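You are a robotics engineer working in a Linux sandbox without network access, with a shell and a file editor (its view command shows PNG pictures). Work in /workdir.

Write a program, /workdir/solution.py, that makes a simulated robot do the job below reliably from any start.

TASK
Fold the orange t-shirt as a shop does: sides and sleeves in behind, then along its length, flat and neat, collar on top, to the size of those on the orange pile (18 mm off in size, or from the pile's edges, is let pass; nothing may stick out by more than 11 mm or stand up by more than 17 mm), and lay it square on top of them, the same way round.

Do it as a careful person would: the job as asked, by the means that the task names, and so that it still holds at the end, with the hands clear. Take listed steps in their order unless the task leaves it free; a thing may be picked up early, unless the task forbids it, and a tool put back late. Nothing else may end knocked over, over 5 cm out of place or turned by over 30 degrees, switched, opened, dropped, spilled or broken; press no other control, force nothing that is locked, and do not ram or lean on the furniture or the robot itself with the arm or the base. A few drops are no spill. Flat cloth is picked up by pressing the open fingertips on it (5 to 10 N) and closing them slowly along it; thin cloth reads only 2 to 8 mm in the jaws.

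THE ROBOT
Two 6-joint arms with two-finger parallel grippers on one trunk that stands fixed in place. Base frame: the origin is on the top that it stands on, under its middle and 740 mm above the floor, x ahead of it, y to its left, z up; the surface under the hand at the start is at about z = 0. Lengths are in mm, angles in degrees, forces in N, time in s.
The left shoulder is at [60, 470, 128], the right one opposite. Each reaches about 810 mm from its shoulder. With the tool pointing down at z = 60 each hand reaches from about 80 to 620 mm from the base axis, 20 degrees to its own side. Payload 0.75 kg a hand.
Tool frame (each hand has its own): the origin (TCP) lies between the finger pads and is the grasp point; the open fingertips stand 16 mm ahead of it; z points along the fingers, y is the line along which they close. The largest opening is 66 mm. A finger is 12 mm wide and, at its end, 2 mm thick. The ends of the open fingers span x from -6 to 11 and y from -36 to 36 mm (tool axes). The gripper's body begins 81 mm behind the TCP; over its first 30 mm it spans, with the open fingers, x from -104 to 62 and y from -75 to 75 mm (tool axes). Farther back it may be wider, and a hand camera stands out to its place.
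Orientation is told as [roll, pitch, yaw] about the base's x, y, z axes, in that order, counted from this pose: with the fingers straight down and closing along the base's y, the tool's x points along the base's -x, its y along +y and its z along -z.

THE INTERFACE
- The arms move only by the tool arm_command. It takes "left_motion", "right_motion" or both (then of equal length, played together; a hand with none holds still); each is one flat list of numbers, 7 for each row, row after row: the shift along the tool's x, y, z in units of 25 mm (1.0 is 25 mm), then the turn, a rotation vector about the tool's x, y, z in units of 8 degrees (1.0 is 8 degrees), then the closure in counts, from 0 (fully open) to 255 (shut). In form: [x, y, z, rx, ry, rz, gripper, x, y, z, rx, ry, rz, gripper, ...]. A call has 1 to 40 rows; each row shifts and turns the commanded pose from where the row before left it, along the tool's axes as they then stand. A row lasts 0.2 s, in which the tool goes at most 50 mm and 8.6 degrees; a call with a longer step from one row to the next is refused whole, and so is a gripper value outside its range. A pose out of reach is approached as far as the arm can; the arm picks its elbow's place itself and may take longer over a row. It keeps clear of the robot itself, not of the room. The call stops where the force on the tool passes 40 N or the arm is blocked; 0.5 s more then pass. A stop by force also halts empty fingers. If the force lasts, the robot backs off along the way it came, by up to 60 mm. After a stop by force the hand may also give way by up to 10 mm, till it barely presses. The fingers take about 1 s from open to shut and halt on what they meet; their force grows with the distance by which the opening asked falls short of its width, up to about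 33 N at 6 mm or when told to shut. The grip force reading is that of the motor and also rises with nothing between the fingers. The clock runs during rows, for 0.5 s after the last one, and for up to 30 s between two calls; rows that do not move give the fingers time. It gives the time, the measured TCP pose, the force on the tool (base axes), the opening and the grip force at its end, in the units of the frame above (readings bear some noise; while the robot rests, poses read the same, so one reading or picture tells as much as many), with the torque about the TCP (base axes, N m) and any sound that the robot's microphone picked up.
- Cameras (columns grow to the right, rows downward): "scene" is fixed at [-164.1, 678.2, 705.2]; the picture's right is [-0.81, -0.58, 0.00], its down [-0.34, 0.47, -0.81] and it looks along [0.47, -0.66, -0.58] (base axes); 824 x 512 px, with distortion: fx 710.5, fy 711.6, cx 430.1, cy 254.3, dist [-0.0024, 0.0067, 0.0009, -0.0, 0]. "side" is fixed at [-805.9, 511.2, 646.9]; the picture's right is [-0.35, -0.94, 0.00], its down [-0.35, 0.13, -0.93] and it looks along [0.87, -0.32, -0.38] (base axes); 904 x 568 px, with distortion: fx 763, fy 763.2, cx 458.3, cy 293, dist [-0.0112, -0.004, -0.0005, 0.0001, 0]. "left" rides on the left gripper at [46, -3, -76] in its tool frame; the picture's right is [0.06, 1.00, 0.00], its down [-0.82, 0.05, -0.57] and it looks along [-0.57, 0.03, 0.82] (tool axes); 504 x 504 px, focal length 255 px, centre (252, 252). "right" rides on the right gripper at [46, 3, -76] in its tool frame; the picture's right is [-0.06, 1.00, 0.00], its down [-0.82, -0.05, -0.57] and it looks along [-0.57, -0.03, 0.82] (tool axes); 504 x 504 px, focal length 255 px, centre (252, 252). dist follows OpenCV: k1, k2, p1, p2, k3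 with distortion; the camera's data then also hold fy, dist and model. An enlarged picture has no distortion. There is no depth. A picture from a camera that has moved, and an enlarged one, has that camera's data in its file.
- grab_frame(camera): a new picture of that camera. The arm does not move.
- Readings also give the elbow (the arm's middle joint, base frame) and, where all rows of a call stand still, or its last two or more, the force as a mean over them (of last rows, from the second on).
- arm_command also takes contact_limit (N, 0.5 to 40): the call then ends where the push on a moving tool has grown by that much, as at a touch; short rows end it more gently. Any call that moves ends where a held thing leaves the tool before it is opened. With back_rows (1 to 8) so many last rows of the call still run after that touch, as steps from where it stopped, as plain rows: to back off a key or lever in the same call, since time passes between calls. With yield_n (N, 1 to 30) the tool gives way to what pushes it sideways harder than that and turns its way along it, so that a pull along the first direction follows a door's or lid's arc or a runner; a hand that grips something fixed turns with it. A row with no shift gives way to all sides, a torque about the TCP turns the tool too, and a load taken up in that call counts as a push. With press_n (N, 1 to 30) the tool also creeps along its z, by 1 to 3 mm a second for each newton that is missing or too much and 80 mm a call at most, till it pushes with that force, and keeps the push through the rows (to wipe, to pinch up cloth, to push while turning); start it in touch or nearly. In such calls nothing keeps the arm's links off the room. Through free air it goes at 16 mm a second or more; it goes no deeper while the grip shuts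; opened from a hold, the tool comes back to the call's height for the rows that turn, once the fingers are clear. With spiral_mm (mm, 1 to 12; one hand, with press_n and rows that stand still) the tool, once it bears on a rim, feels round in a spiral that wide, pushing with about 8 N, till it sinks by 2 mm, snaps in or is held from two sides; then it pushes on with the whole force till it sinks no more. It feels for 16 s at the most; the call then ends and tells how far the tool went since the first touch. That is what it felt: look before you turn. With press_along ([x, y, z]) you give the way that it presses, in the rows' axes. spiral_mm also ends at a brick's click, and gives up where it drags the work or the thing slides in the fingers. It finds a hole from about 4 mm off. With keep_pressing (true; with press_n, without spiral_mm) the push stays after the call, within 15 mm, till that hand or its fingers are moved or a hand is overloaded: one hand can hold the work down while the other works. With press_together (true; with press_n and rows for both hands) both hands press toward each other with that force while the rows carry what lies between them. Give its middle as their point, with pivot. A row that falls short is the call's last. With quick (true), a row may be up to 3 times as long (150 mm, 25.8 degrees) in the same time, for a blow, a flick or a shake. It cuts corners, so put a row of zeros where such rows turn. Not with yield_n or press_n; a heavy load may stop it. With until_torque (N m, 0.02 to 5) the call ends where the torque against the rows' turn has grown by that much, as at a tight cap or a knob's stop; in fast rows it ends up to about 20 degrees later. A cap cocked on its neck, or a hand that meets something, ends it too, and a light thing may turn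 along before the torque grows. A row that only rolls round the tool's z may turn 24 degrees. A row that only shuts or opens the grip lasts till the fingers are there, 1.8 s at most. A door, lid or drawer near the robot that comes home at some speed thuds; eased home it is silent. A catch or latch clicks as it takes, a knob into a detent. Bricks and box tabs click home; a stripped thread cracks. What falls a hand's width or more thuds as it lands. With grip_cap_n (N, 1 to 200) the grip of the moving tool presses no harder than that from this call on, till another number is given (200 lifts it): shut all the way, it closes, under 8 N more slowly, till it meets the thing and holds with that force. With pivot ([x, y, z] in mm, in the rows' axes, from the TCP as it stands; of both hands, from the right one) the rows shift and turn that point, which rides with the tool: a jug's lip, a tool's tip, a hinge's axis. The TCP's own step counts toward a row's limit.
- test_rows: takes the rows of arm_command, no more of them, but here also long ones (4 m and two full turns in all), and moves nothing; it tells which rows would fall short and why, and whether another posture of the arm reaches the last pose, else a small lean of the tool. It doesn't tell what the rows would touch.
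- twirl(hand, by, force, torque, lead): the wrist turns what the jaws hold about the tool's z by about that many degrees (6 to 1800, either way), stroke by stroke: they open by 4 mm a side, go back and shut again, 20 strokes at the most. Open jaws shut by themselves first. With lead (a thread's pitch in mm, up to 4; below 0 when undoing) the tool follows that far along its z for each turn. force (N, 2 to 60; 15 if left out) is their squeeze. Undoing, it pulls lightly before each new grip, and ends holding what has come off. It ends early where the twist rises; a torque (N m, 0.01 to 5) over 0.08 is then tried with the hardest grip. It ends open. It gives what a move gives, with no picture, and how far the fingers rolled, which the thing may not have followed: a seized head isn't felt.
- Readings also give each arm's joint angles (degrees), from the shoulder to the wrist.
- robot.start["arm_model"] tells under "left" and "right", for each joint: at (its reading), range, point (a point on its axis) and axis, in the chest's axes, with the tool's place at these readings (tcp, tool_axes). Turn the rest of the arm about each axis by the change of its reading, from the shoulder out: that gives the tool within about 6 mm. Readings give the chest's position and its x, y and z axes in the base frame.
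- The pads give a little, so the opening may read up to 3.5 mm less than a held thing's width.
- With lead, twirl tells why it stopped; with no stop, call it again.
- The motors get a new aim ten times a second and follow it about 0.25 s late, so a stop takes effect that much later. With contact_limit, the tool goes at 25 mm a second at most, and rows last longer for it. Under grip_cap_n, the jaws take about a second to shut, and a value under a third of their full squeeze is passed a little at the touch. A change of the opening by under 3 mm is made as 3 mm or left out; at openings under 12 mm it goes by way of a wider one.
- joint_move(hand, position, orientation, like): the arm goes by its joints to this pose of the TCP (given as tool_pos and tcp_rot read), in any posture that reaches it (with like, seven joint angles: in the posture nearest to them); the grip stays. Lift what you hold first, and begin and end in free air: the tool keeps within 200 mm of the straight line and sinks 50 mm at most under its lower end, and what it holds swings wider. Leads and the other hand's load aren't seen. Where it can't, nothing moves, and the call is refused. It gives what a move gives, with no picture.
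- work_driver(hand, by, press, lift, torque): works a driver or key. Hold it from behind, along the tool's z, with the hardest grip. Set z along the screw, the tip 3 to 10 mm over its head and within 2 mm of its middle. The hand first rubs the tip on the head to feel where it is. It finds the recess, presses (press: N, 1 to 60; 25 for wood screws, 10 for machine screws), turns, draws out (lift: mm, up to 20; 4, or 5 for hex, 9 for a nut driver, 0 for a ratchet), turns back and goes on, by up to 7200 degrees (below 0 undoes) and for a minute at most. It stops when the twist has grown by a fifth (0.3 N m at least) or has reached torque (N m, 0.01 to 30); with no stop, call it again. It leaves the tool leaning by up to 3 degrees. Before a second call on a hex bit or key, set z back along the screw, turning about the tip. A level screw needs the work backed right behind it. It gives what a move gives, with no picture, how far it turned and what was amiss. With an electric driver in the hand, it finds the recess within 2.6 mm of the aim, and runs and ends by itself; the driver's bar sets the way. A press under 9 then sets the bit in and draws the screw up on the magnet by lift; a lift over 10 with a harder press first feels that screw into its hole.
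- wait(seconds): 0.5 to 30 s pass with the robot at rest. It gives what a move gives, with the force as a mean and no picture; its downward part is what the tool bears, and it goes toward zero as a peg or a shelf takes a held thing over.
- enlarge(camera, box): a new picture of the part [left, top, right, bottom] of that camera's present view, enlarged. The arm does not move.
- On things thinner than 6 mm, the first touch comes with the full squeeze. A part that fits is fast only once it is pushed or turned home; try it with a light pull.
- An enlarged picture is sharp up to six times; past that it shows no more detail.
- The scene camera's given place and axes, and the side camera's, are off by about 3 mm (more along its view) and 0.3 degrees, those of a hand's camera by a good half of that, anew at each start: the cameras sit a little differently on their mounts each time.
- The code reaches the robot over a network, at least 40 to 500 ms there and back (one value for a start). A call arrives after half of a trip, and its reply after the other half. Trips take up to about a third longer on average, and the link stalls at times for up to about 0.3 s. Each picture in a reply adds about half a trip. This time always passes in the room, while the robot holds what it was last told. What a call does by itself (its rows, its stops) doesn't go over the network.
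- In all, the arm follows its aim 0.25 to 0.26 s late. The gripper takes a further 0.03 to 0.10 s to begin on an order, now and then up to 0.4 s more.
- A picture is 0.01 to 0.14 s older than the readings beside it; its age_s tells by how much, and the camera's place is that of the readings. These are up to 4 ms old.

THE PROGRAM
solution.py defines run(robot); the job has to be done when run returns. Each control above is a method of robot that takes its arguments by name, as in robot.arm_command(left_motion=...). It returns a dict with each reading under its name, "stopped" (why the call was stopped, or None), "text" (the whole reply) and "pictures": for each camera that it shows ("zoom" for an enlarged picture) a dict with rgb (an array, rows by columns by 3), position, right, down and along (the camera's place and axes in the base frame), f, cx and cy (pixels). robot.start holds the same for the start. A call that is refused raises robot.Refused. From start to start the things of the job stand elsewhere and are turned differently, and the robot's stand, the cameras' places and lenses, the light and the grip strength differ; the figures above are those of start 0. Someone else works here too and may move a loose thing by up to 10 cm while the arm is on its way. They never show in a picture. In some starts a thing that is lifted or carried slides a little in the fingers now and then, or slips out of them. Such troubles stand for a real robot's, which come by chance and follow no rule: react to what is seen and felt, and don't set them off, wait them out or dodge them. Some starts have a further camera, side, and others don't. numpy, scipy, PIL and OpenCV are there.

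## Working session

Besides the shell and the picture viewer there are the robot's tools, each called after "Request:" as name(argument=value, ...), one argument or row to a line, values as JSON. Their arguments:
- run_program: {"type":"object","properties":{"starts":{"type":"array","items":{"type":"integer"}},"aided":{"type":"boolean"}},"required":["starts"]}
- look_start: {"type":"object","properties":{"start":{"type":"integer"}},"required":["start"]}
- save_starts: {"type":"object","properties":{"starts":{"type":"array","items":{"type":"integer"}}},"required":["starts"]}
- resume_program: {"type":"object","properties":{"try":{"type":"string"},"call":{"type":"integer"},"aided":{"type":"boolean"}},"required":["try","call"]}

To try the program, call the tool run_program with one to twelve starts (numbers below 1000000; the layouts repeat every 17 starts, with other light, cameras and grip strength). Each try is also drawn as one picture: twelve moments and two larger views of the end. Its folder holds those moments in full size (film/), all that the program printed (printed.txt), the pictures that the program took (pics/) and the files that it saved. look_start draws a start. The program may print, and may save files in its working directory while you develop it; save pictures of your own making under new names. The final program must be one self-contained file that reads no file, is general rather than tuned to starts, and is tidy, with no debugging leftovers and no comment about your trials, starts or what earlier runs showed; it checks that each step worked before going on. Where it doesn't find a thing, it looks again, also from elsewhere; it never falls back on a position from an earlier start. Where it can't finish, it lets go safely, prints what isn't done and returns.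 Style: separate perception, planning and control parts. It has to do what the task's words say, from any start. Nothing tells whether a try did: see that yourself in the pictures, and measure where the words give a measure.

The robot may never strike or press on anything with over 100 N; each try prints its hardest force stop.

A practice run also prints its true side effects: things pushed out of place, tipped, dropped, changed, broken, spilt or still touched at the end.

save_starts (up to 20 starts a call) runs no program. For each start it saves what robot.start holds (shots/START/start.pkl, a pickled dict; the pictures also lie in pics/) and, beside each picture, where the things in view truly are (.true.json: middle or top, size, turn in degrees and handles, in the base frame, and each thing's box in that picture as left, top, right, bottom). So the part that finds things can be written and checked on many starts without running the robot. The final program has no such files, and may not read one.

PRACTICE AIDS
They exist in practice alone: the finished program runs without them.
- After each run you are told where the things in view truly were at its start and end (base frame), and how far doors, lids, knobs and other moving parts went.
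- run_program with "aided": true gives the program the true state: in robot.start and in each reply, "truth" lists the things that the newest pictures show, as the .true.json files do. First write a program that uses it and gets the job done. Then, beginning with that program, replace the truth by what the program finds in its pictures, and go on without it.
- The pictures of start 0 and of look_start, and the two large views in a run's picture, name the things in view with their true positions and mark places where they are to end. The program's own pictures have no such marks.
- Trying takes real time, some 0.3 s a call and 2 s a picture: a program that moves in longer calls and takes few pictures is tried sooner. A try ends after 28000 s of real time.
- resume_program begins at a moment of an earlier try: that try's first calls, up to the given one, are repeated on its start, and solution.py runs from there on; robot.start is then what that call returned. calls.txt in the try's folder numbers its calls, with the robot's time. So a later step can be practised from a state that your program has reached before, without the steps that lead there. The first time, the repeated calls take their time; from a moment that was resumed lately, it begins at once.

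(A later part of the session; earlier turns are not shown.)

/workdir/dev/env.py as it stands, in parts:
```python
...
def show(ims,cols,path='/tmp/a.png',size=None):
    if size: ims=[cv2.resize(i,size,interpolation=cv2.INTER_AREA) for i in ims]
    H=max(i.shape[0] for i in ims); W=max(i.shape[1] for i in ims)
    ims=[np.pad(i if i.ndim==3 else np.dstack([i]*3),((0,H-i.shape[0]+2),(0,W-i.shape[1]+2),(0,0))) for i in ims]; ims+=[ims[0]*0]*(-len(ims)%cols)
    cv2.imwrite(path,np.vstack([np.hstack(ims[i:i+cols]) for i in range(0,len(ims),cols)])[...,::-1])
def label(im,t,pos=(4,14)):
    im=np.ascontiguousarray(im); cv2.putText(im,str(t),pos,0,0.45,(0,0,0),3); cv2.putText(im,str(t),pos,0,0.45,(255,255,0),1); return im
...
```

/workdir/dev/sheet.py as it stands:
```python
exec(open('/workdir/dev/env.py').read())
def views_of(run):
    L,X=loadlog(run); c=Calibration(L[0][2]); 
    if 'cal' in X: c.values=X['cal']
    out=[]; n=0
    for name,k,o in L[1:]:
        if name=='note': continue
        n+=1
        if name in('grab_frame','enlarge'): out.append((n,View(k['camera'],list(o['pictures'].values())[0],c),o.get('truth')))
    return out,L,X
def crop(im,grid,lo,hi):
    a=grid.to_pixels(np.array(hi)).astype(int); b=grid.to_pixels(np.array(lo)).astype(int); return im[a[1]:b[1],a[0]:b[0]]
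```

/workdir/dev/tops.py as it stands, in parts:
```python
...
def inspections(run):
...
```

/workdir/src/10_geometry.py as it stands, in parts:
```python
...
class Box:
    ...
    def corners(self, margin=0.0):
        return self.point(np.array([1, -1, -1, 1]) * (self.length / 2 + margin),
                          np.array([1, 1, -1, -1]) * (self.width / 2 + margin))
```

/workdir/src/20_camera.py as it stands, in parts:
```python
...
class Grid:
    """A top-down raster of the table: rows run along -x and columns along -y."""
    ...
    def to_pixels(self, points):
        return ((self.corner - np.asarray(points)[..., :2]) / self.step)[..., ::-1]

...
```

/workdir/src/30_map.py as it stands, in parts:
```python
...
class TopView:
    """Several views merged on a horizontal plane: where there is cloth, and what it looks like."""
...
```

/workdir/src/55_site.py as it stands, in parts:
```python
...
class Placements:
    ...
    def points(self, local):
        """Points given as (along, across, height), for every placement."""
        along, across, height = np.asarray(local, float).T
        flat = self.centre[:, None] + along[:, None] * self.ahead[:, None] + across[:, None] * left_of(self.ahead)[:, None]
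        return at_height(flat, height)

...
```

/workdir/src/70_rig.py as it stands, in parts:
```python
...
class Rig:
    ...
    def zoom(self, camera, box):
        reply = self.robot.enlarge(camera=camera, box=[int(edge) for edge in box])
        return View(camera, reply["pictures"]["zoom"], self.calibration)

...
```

View /tmp/a.png

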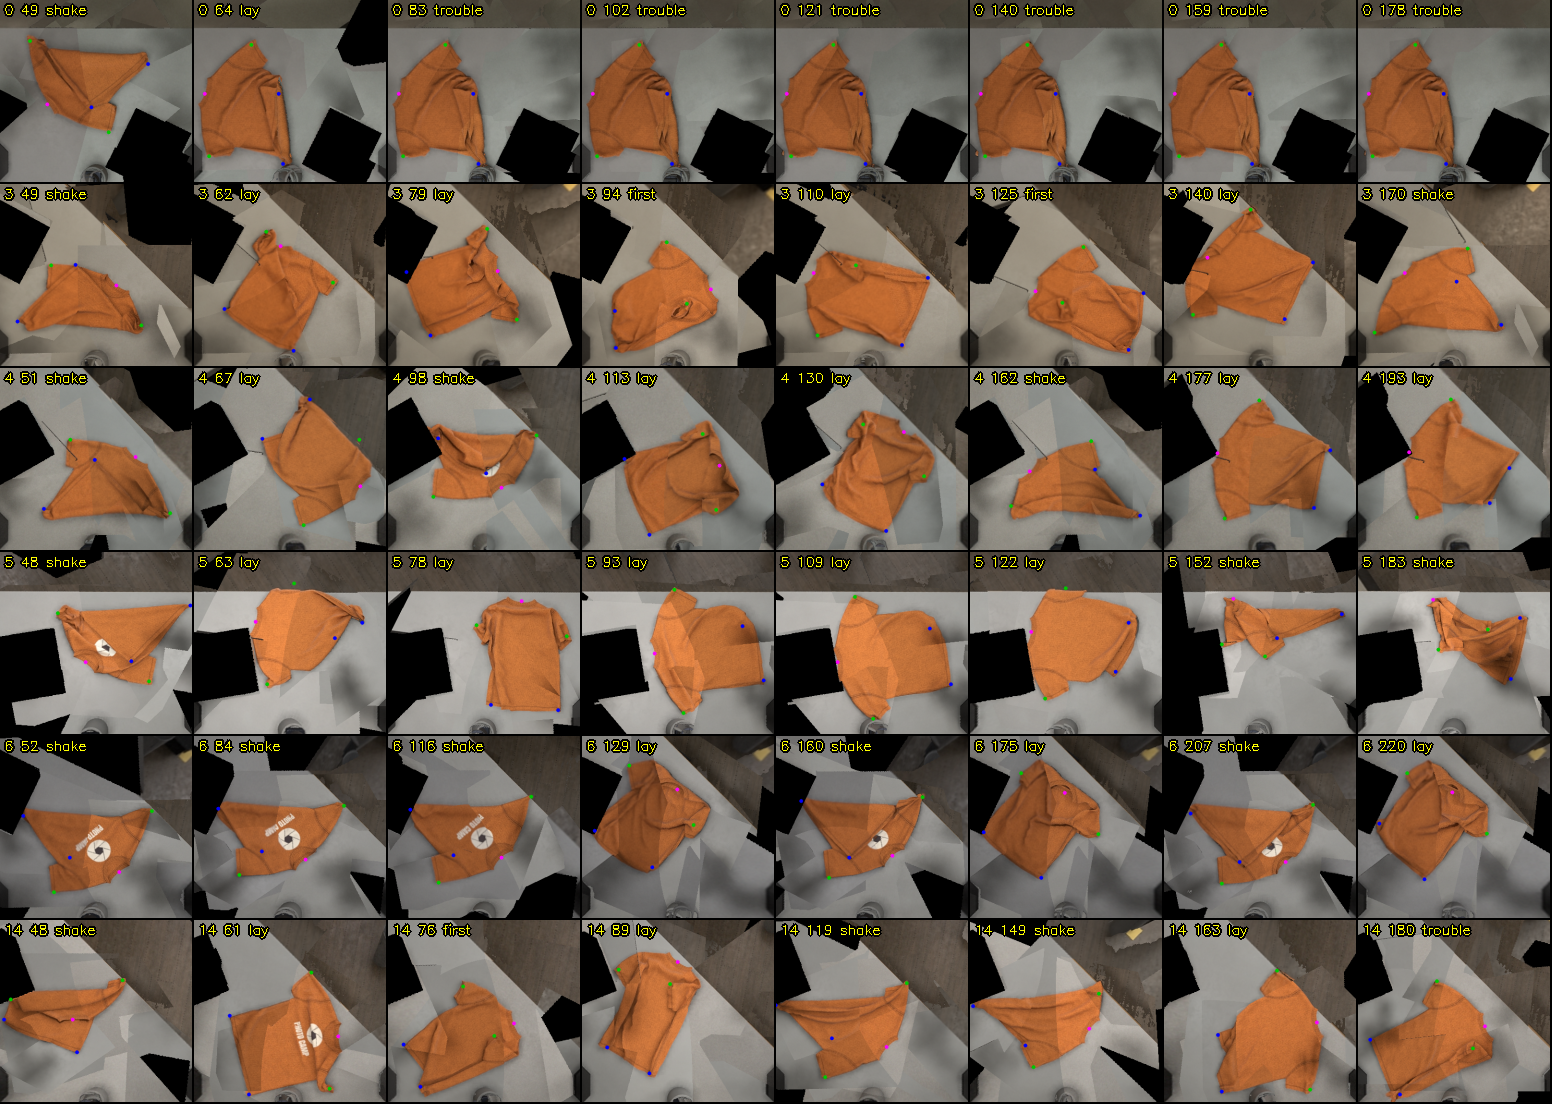

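```bash
cd /workdir && python3 dev/tops.py 0.48 012_start{1,8,12,13,41,43}; for s in 1 8 12; do echo == $s; grep "^#" runs/012_start$s/trace.txt | grep -v "draw\|tail\|inspect\|lay plan" | sed 's/# truth .*\]\]/truth/' | awk '!/^truth/||f{print} {f=0} /flap|second|halving|slid|tow/{f=1}' | cut -c1-165 ; done
```

```text
== 1
# {'slide': False, 'skew': 0.5, 'stroke': 40.0, 'end_lean': 0.0}
# calib 95.2
# pile [518.0, 237.0] 146.3 236.0 210.0 33.1
# parts [] set()
# pinched left [1.3, 1.7, -6.9] 3.0 [-10.4, 4.3] 10.2
# pinched right [-2.9, -1.9, -0.9] 2.4 [-4.1, 6.3] 6.8
# pinched left [-0.2, 0.9, -0.1] 2.4 [-2.3, -3.0] 7.6
# shake 463.6 [130.0, -32.0] 180.0 10.8
# parts [] set()
# pinched left [0.5, 0.2, -2.4] 7.0 [-10.9, 10.3] 9.9
# pinched right [1.2, 0.8, -2.1] 1.9 [-9.7, -11.5] 6.2
# pinched left [-1.3, 0.4, -2.4] 8.4 [-8.9, -6.9] 8.8
# shake 425.3 [130.0, -32.0] 180.0 11.8
# parts ['collar'] True (44, 0, True, 'l', False) (61, 0, True, 'r', False)
# lay 0 left False [[183.0, -128.0], [183.0, 128.0]] [290.0, 0.0] 150.0
# pinched left [0.5, 2.0, -1.4] 11.9 [0.0, 0.0] 9.0 right [0.9, 1.1, -1.9] 7.0 [-5.5, 14.0] 6.5
# parts [] set()
# pinched right [2.3, -2.8, -2.2] 7.3 [11.2, 0.0] 6.5
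# pinched left [1.8, 4.0, -5.4] 7.6 [-14.4, -26.3] 5.8
# pinched right [1.1, -3.8, -8.8] 6.5 [-0.6, 30.0] 6.1
# shake 345.0 [450.0, -32.0] 0.0 12.1
# parts [] set()
# pinched right [-1.8, -1.8, -1.0] 7.3 [-2.6, 2.7] 5.9
# pinched left [-0.4, 2.0, -5.0] 3.2 [-16.5, -20.4] 6.3
# pinched right [0.5, 0.1, -3.2] 7.6 [-5.5, 9.8] 5.1
# shake 449.5 [130.0, -48.0] 180.0 9.5
# parts ['hem'] False (29, -1, False, 'l', False) (42, 0, True, 'r', False) (43, -1, False, 'r', False)
# lay -1 left False [[92.8, -223.8], [-229.0, -147.0]] [322.0, -80.0] 67.5
# pinched left [2.4, 1.1, -3.2] 9.7 [-18.6, 2.3] 9.5 right [-0.7, -0.9, -0.9] 8.1 [22.3, 3.1] 7.4
# parts ['hem'] False (54, 0, False, 'l', False)
# lay 0 left False [[-285.4, 143.2], [-219.6, -154.5]] [274.0, -80.0] -22.5
# pinched left [-0.8, 2.7, -5.2] 3.2 [-10.5, -19.9] 7.6 right [1.0, -1.2, -2.3] 3.0 [-17.3, -14.4] 16.7
# parts ["('half', -1)", 'hem'] True (12, 1, True, 'l', True) (33, 1, True, 'l', False) (38, -1, False, 'l', False) (49, 1, True, 'r', True) (60, 1, True, 'r', False
# lay 1 left True [[111.0, 236.0], [-229.0, 147.0]] [194.0, -64.0] 67.5
# pinched left [1.0, 2.4, -3.2] 3.0 [2.6, -26.1] 8.0 right [-0.1, -1.3, -0.6] 7.6 [0.0, 0.0] 11.8
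# flap 16.6
# placed left [-0.0, 1.8, 0.8] [-7.5, -7.5] 1.6 right [-0.9, -1.0, 1.7] [-30.0, 15.0] 4.5
# first fold 94.9 107
# first fold line 94.2 -3.9 -3.2 1.9
# second 2.5 False [[104.0, -202.0], [-219.7, -151.1]]
# pinched left [-1.5, -1.9, -4.3] 3.0 [-1.1, -22.5] 5.4 right [2.5, -0.7, -0.4] 2.7 [-1.1, -3.6] 6.4
# placed left [-0.3, -0.7, 3.3] [0.0, -7.5] 1.8 right [-0.1, -1.3, 2.1] [0.0, 0.0] 5.5
# strip 477.7 206.6 [-3.6, 26.1] 5.7 9.7 6.8
# ends [-239.3, -235.0] [241.2, 242.5]
# halving plan 48.3 100.0
# pinched left [1.1, 1.4, -2.7] 7.0 [-11.2, 0.2] 5.5 right [2.3, -1.3, -1.8] 3.0 [-15.7, 21.1] 5.2
# placed left [-3.6, 0.3, 4.7] [-45.0, -15.0] 1.7 right [1.8, -4.2, -4.6] [-0.4, 62.2] 20.3
# packet 234.7 223.4 [31.0, 2.5] -5.6 5.7 10.8
# tow plan left [-7.0, -89.2] 24.4 15.5 -102.2 [91.2, -84.1, 3.0] [567.8, 299.0, 47.1]
# pinched left [-2.0, 1.7, -4.1] 8.1 [-28.6, -29.7] 6.7
# placed left [-1.4, 1.3, 0.6] [0.0, 0.0] 5.9
== 8
# {'skew': 0.0, 'stroke': 0.0, 'end_lean': 35.0, 'tow': ['collar']}
# calib 94.2
# pile [222.0, 271.3] -168.7 234.0 204.4 34.3
# parts [] set()
# pinched right [-1.1, -1.4, -0.5] 7.4 [0.0, 0.0] 6.8
# pinched left [1.7, 1.7, -0.6] 2.7 [-2.1, -11.0] 7.8
# pinched right [-3.5, 1.5, -0.2] 2.7 [-7.1, -2.5] 10.2
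# shake 506.0 [546.0, -48.0] 7.5 4.2
# parts ["('half', -1)", 'hem'] False (22, -1, False, 'r', False) (35, 0, True, 'l', False)
# lay -1 right False [[90.1, -204.8], [-229.0, -147.0]] [226.0, -128.0] -82.5
# pinched right [-0.7, 0.9, 0.4] 7.0 [-2.7, 2.6] 9.2 left [-1.5, 0.7, 0.3] 3.1 [-2.3, 2.9] 8.9
# parts ["('half', -1)", "('half', 1)", 'hem'] False (9, 1, True, 'r', True) (32, -1, False, 'r', False) (37, 1, True, 'r', False) (42, 0, True, 'l', False) (45, 0, 
# lay 1 right True [[111.0, 236.0], [-227.5, 146.6]] [466.0, 16.0] -120.0
# pinched right [1.7, 2.1, 1.8] 2.0 [0.0, 0.0] 7.9 left [0.6, 0.8, -0.5] 2.7 [0.0, 0.0] 5.9
# flap 5.7
# placed right [0.8, 4.4, 7.8] [0.0, 0.0] -2.5 left [2.6, 1.0, 8.3] [22.5, -7.5] -2.8
# first fold 73.3 106
# first fold line 118.2 1.4 -13.0 2.0
# second 3.7 False [[101.7, -252.3], [-205.9, -141.0]]
# pinched right [-0.5, -0.4, -1.0] 3.1 [-7.1, -8.7] 6.0 left [1.0, 1.2, -0.3] 2.3 [-2.4, -2.9] 7.9
# placed right [-2.3, -0.6, 2.8] [0.0, 0.0] 0.9 left [1.5, 1.7, 2.1] [0.0, 0.0] 1.4
# strip 465.5 197.4 [-1.3, -0.7] 0.4 16.1 15.5
# ends [-235.8, -222.7] [233.2, 231.1]
# halving plan 30.8 100.0
# pinched right [1.2, -0.3, -0.3] 6.2 [0.0, 0.0] 8.5 left [-3.7, 0.5, -3.2] 0.0 [9.1, -11.9] 5.7
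# trouble the left hand holds no cloth
# strip 462.2 197.7 [3.6, -0.8] 0.2 12.8 16.2
# ends [-233.3, -220.7] [234.1, 231.5]
# halving plan 30.4 100.0
# pinched right [0.4, -3.3, 0.1] 4.7 [0.0, 0.0] 9.1 left [-2.0, 2.6, -3.1] 5.1 [9.2, -11.9] 4.2
# trouble the left hand holds no cloth
# strip 466.2 198.6 [88.0, 15.3] -3.8 11.4 12.7
# gave up not halved
== 12
# {'skew': 0.5, 'stroke': 0.0, 'end_lean': 0.0, 'tow': ['front'], 'run_up': 90.0}
# calib 93.5
# pile [337.9, 436.9] 142.2 235.0 207.0 35.0
# parts [] set()
# pinched right [2.0, -1.3, -3.7] 4.3 [-1.8, 11.1] 6.4
# pinched left [-0.2, 0.3, -2.6] 2.0 [-7.4, -1.3] 8.7
# pinched right [3.7, -2.7, -3.4] 3.3 [0.1, 7.5] 8.1
# shake 517.7 [450.0, 48.0] 0.0 8.6
# parts ["('half', -1)", 'collar'] True (37, 0, True, 'r', False) (63, 0, True, 'l', False)
# lay 0 right False [[183.0, -128.0], [180.9, 128.1]] [402.0, 96.0] -7.5
# pinched right [-1.6, -0.9, -3.3] 8.2 [2.1, -3.1] 10.5 left [-0.4, -2.0, -3.4] 7.9 [-18.8, 12.4] 9.0
# parts ['hem'] False (38, 0, True, 'l', False)
# lay 0 left False [[-221.0, 155.0], [-221.0, -155.0]] [386.0, 96.0] -7.5
# pinched left [-1.1, 2.7, -2.2] 7.3 [0.7, 3.7] 13.3 right [-2.6, -1.5, -5.2] 3.0 [-4.4, 22.1] 8.1
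# parts ["('half', -1)", "('half', 1)", 'hem'] False (12, -1, True, 'r', True) (22, -1, True, 'r', False) (35, -1, True, 'l', True) (38, 0, True, 'l', False) (41, -1
# lay -1 right True [[111.0, -236.0], [-229.0, -147.0]] [194.0, 64.0] -67.5
# pinched right [-1.9, 0.1, -4.7] 2.0 [0.0, 0.0] 10.0 left [0.5, 0.3, -3.6] 3.0 [-22.5, 0.5] 8.0
# flap 16.3
# placed right [0.4, -0.5, 2.1] [-7.5, 7.5] 0.3 left [-0.1, 2.9, 0.2] [-30.0, -15.0] 7.2
# first fold 87.8 107
# first fold line 117.2 2.5 -14.1 3.1
# second 5.8 False [[105.2, 257.6], [-226.8, 119.8]]
# pinched right [-0.1, -0.7, -9.2] 2.3 [7.1, 33.0] 4.9 left [-1.1, 1.6, -2.7] 5.0 [0.0, 0.0] 6.4
# placed right [-2.5, -0.8, 1.0] [-12.7, 7.5] 5.1 left [0.2, 2.2, 1.2] [0.0, 0.0] 4.4
# strip 471.7 204.1 [-3.2, -11.6] -3.9 14.2 7.2
# ends [-234.9, -232.2] [236.4, 243.0]
# halving plan 37.6 50.0
# pinched right [1.1, -2.9, -2.3] 1.7 [-11.2, -0.8] 11.5 left [-0.2, -0.4, -4.6] 2.6 [-10.4, -15.6] 6.5
# placed right [-5.3, -1.1, 4.2] [-52.5, 27.3] 3.4 left [-1.4, 0.1, 1.4] [0.0, -40.2] 3.2
# packet 244.3 231.0 [18.7, 3.8] 2.2 27.7 34.5
# staging 1.3 [394.4, 59.5] [77.6, -81.0]
# slide plan 0.3 left [-45, -45] 25 31.2 [244.3, -100.5] 0.0 0.0
# slid [5.9, 7.3, -5.2] 6.0
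truth 29.0 44.0
# slid 229.1 224.0 [19.8, -0.9] -9.3 24.9 22.5
# slide plan 0.0 left [0, 0] 25 9.3 [15.1, -12.8] 0.0 0.0
# slid [-3.0, -2.0, -4.1] 6.9
truth 30.0 42.0
# slid 228.5 225.8 [6.2, 1.6] -6.1 27.4 23.1
# tow plan left [77.6, -81.0] 2.5 0.1 6.1 [388.7, 174.2, 3.0] [327.6, 538.6, 49.0]
# pinched left [-1.1, -1.1, 0.8] 3.3 [0.0, 0.0] 6.9
# placed left [-2.0, 0.1, 4.3] [0.0, 0.0] 2.3
```

View /tmp/a.png

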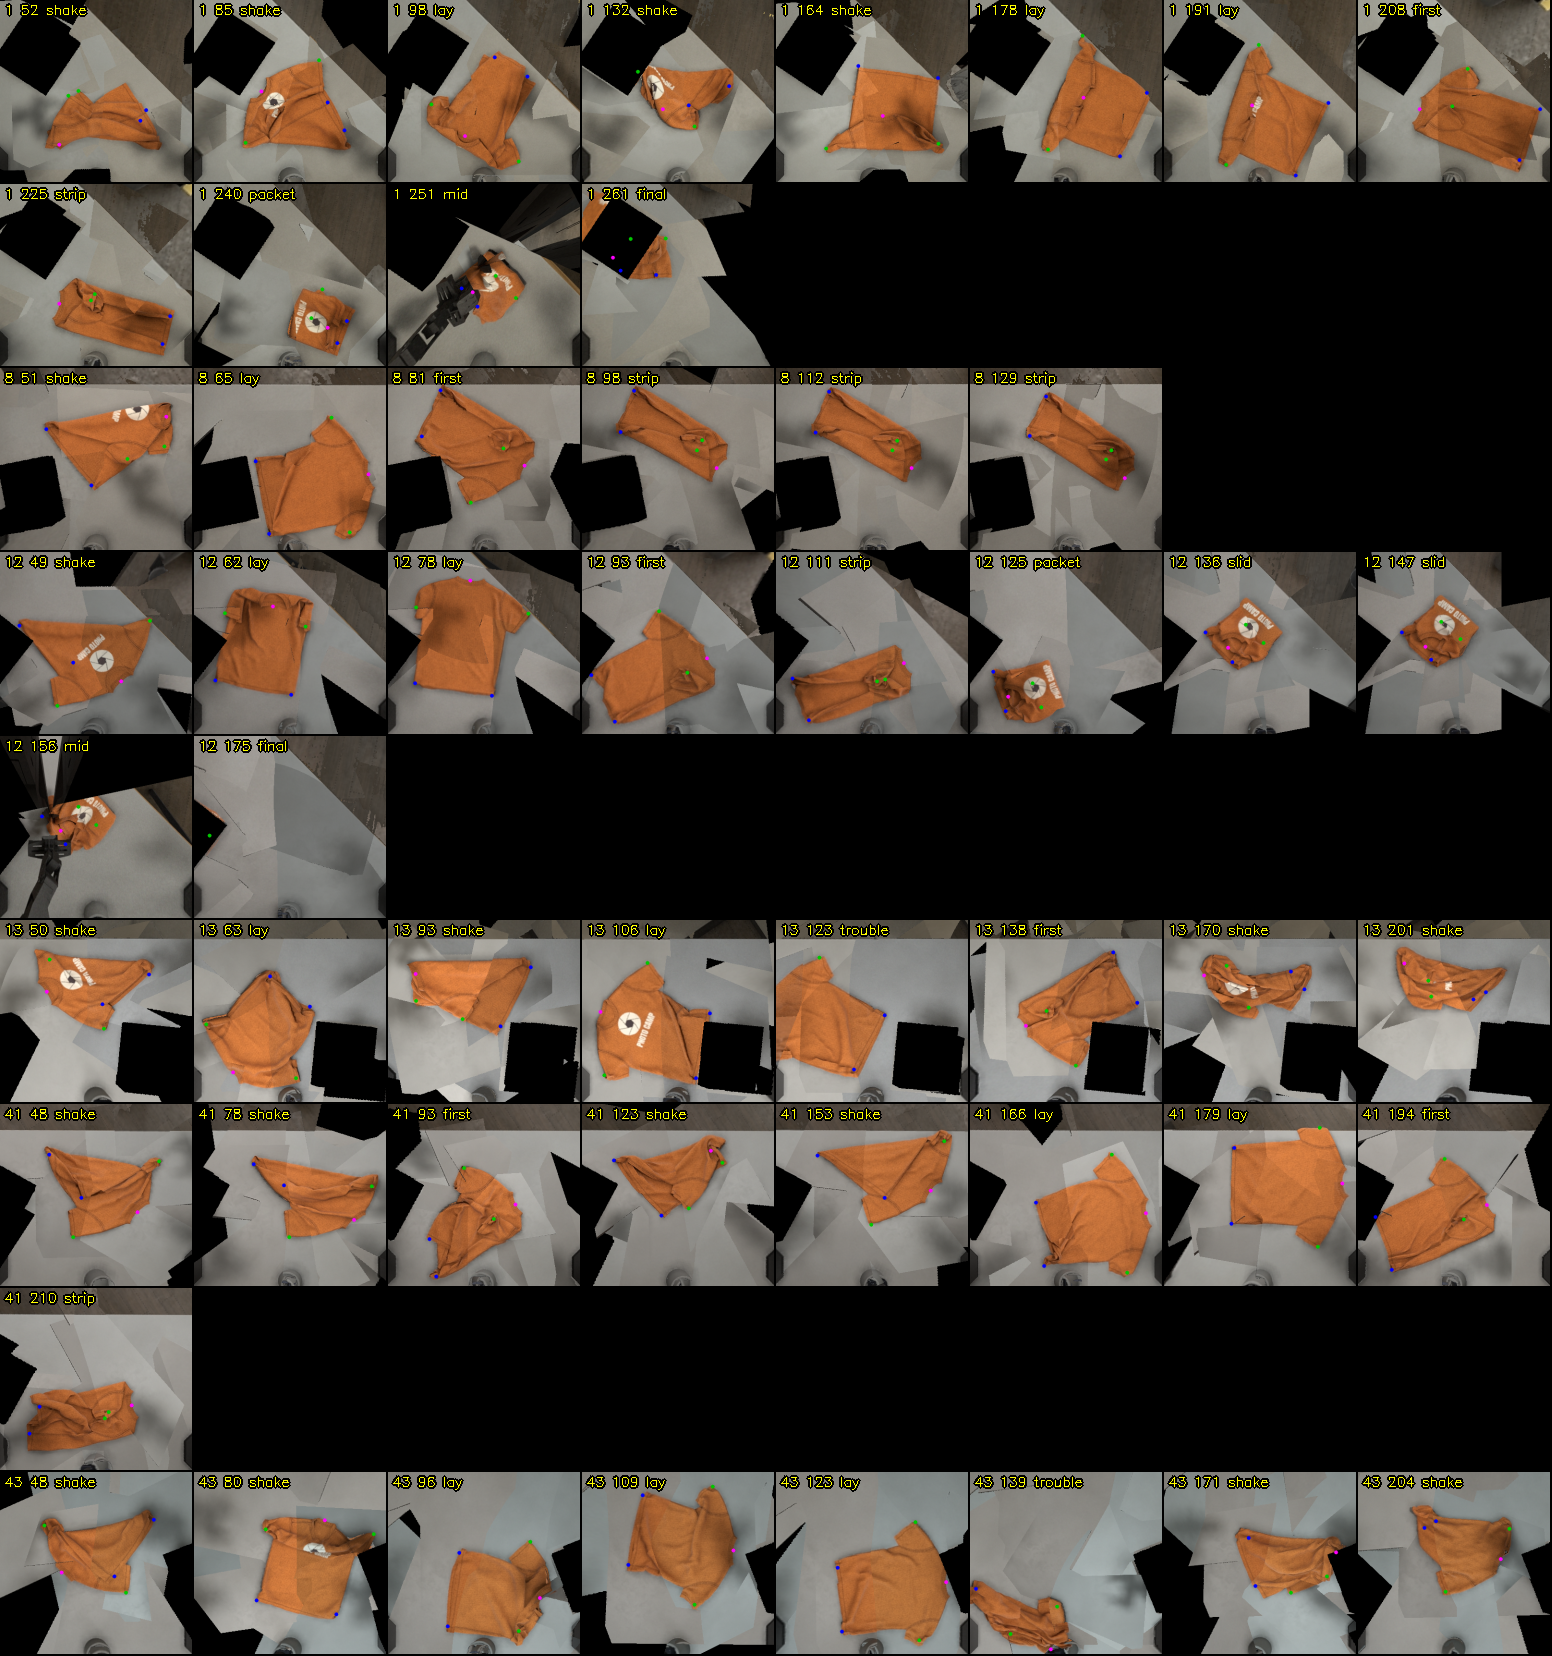

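```bash
cd /workdir && pip list 2>/dev/null | tr -s ' ' | tr '\n' ';'; cat > dev/zoom.py <<'EOF'
# usage: zoom.py SIZE_MM PX run:call ...   top views centred on the shirt
exec(open('/workdir/dev/tops.py').read().split("if __name__")[0])
size,px=float(sys.argv[1]),int(sys.argv[2]); ims=[]; cache={}
for a in sys.argv[3:]:
    run,calls=a.split(':')
    if '_' not in run: run=sorted(glob.glob('/workdir/runs/*'))[-1].split('/')[-1][:3]+'_start'+run
    if run not in cache: cache[run]=inspections(run)
    for i in cache[run]:
        if str(i['call']) in calls.split(',') or i['tag'] in calls.split(','):
            t=[t for t in i['truth'] or [] if t['name']=='orange t-shirt']
            final=i['tag'] in('final','onpile')
            c=i['pile'].centre if final else TopView(i['views'],pile=i['pile']); 
            if not final: P=c.grid.points()[c.mask]; c=(P.min(0)+P.max(0))/2
            g=Grid(c-size/2,c+size/2,size/px); im=TopView(i['views'],g,z=50. if final else 8.).rgb
            im=np.clip(im*(200/np.percentile(im[...,0],90)),0,255).astype('u1')
            if t:
                for p,col in zip(t[0]['own_corners']+[t[0]['neck']],[(0,0,255)]*2+[(0,200,0)]*2+[(255,0,255)]): cv2.circle(im,tuple(g.to_pixels(np.array(p)).round().astype(int).tolist()),3,col,-1)
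            if final: cv2.polylines(im,[g.to_pixels(i['pile'].corners()).round().astype(np.int32)],True,(0,255,255),1)
            ims.append(label(im,f"{run.split('start')[1]} {i['call']} {i['tag']} z{t[0]['top_z'] if t else ''}"))
show(ims,max(1,min(len(ims),1560//(px+3))))
EOF
python3 dev/zoom.py 580 385 12:78,93,111,125 1:208,225,240,final 8:65,81,98 12:final
```

```text
(no output)
```

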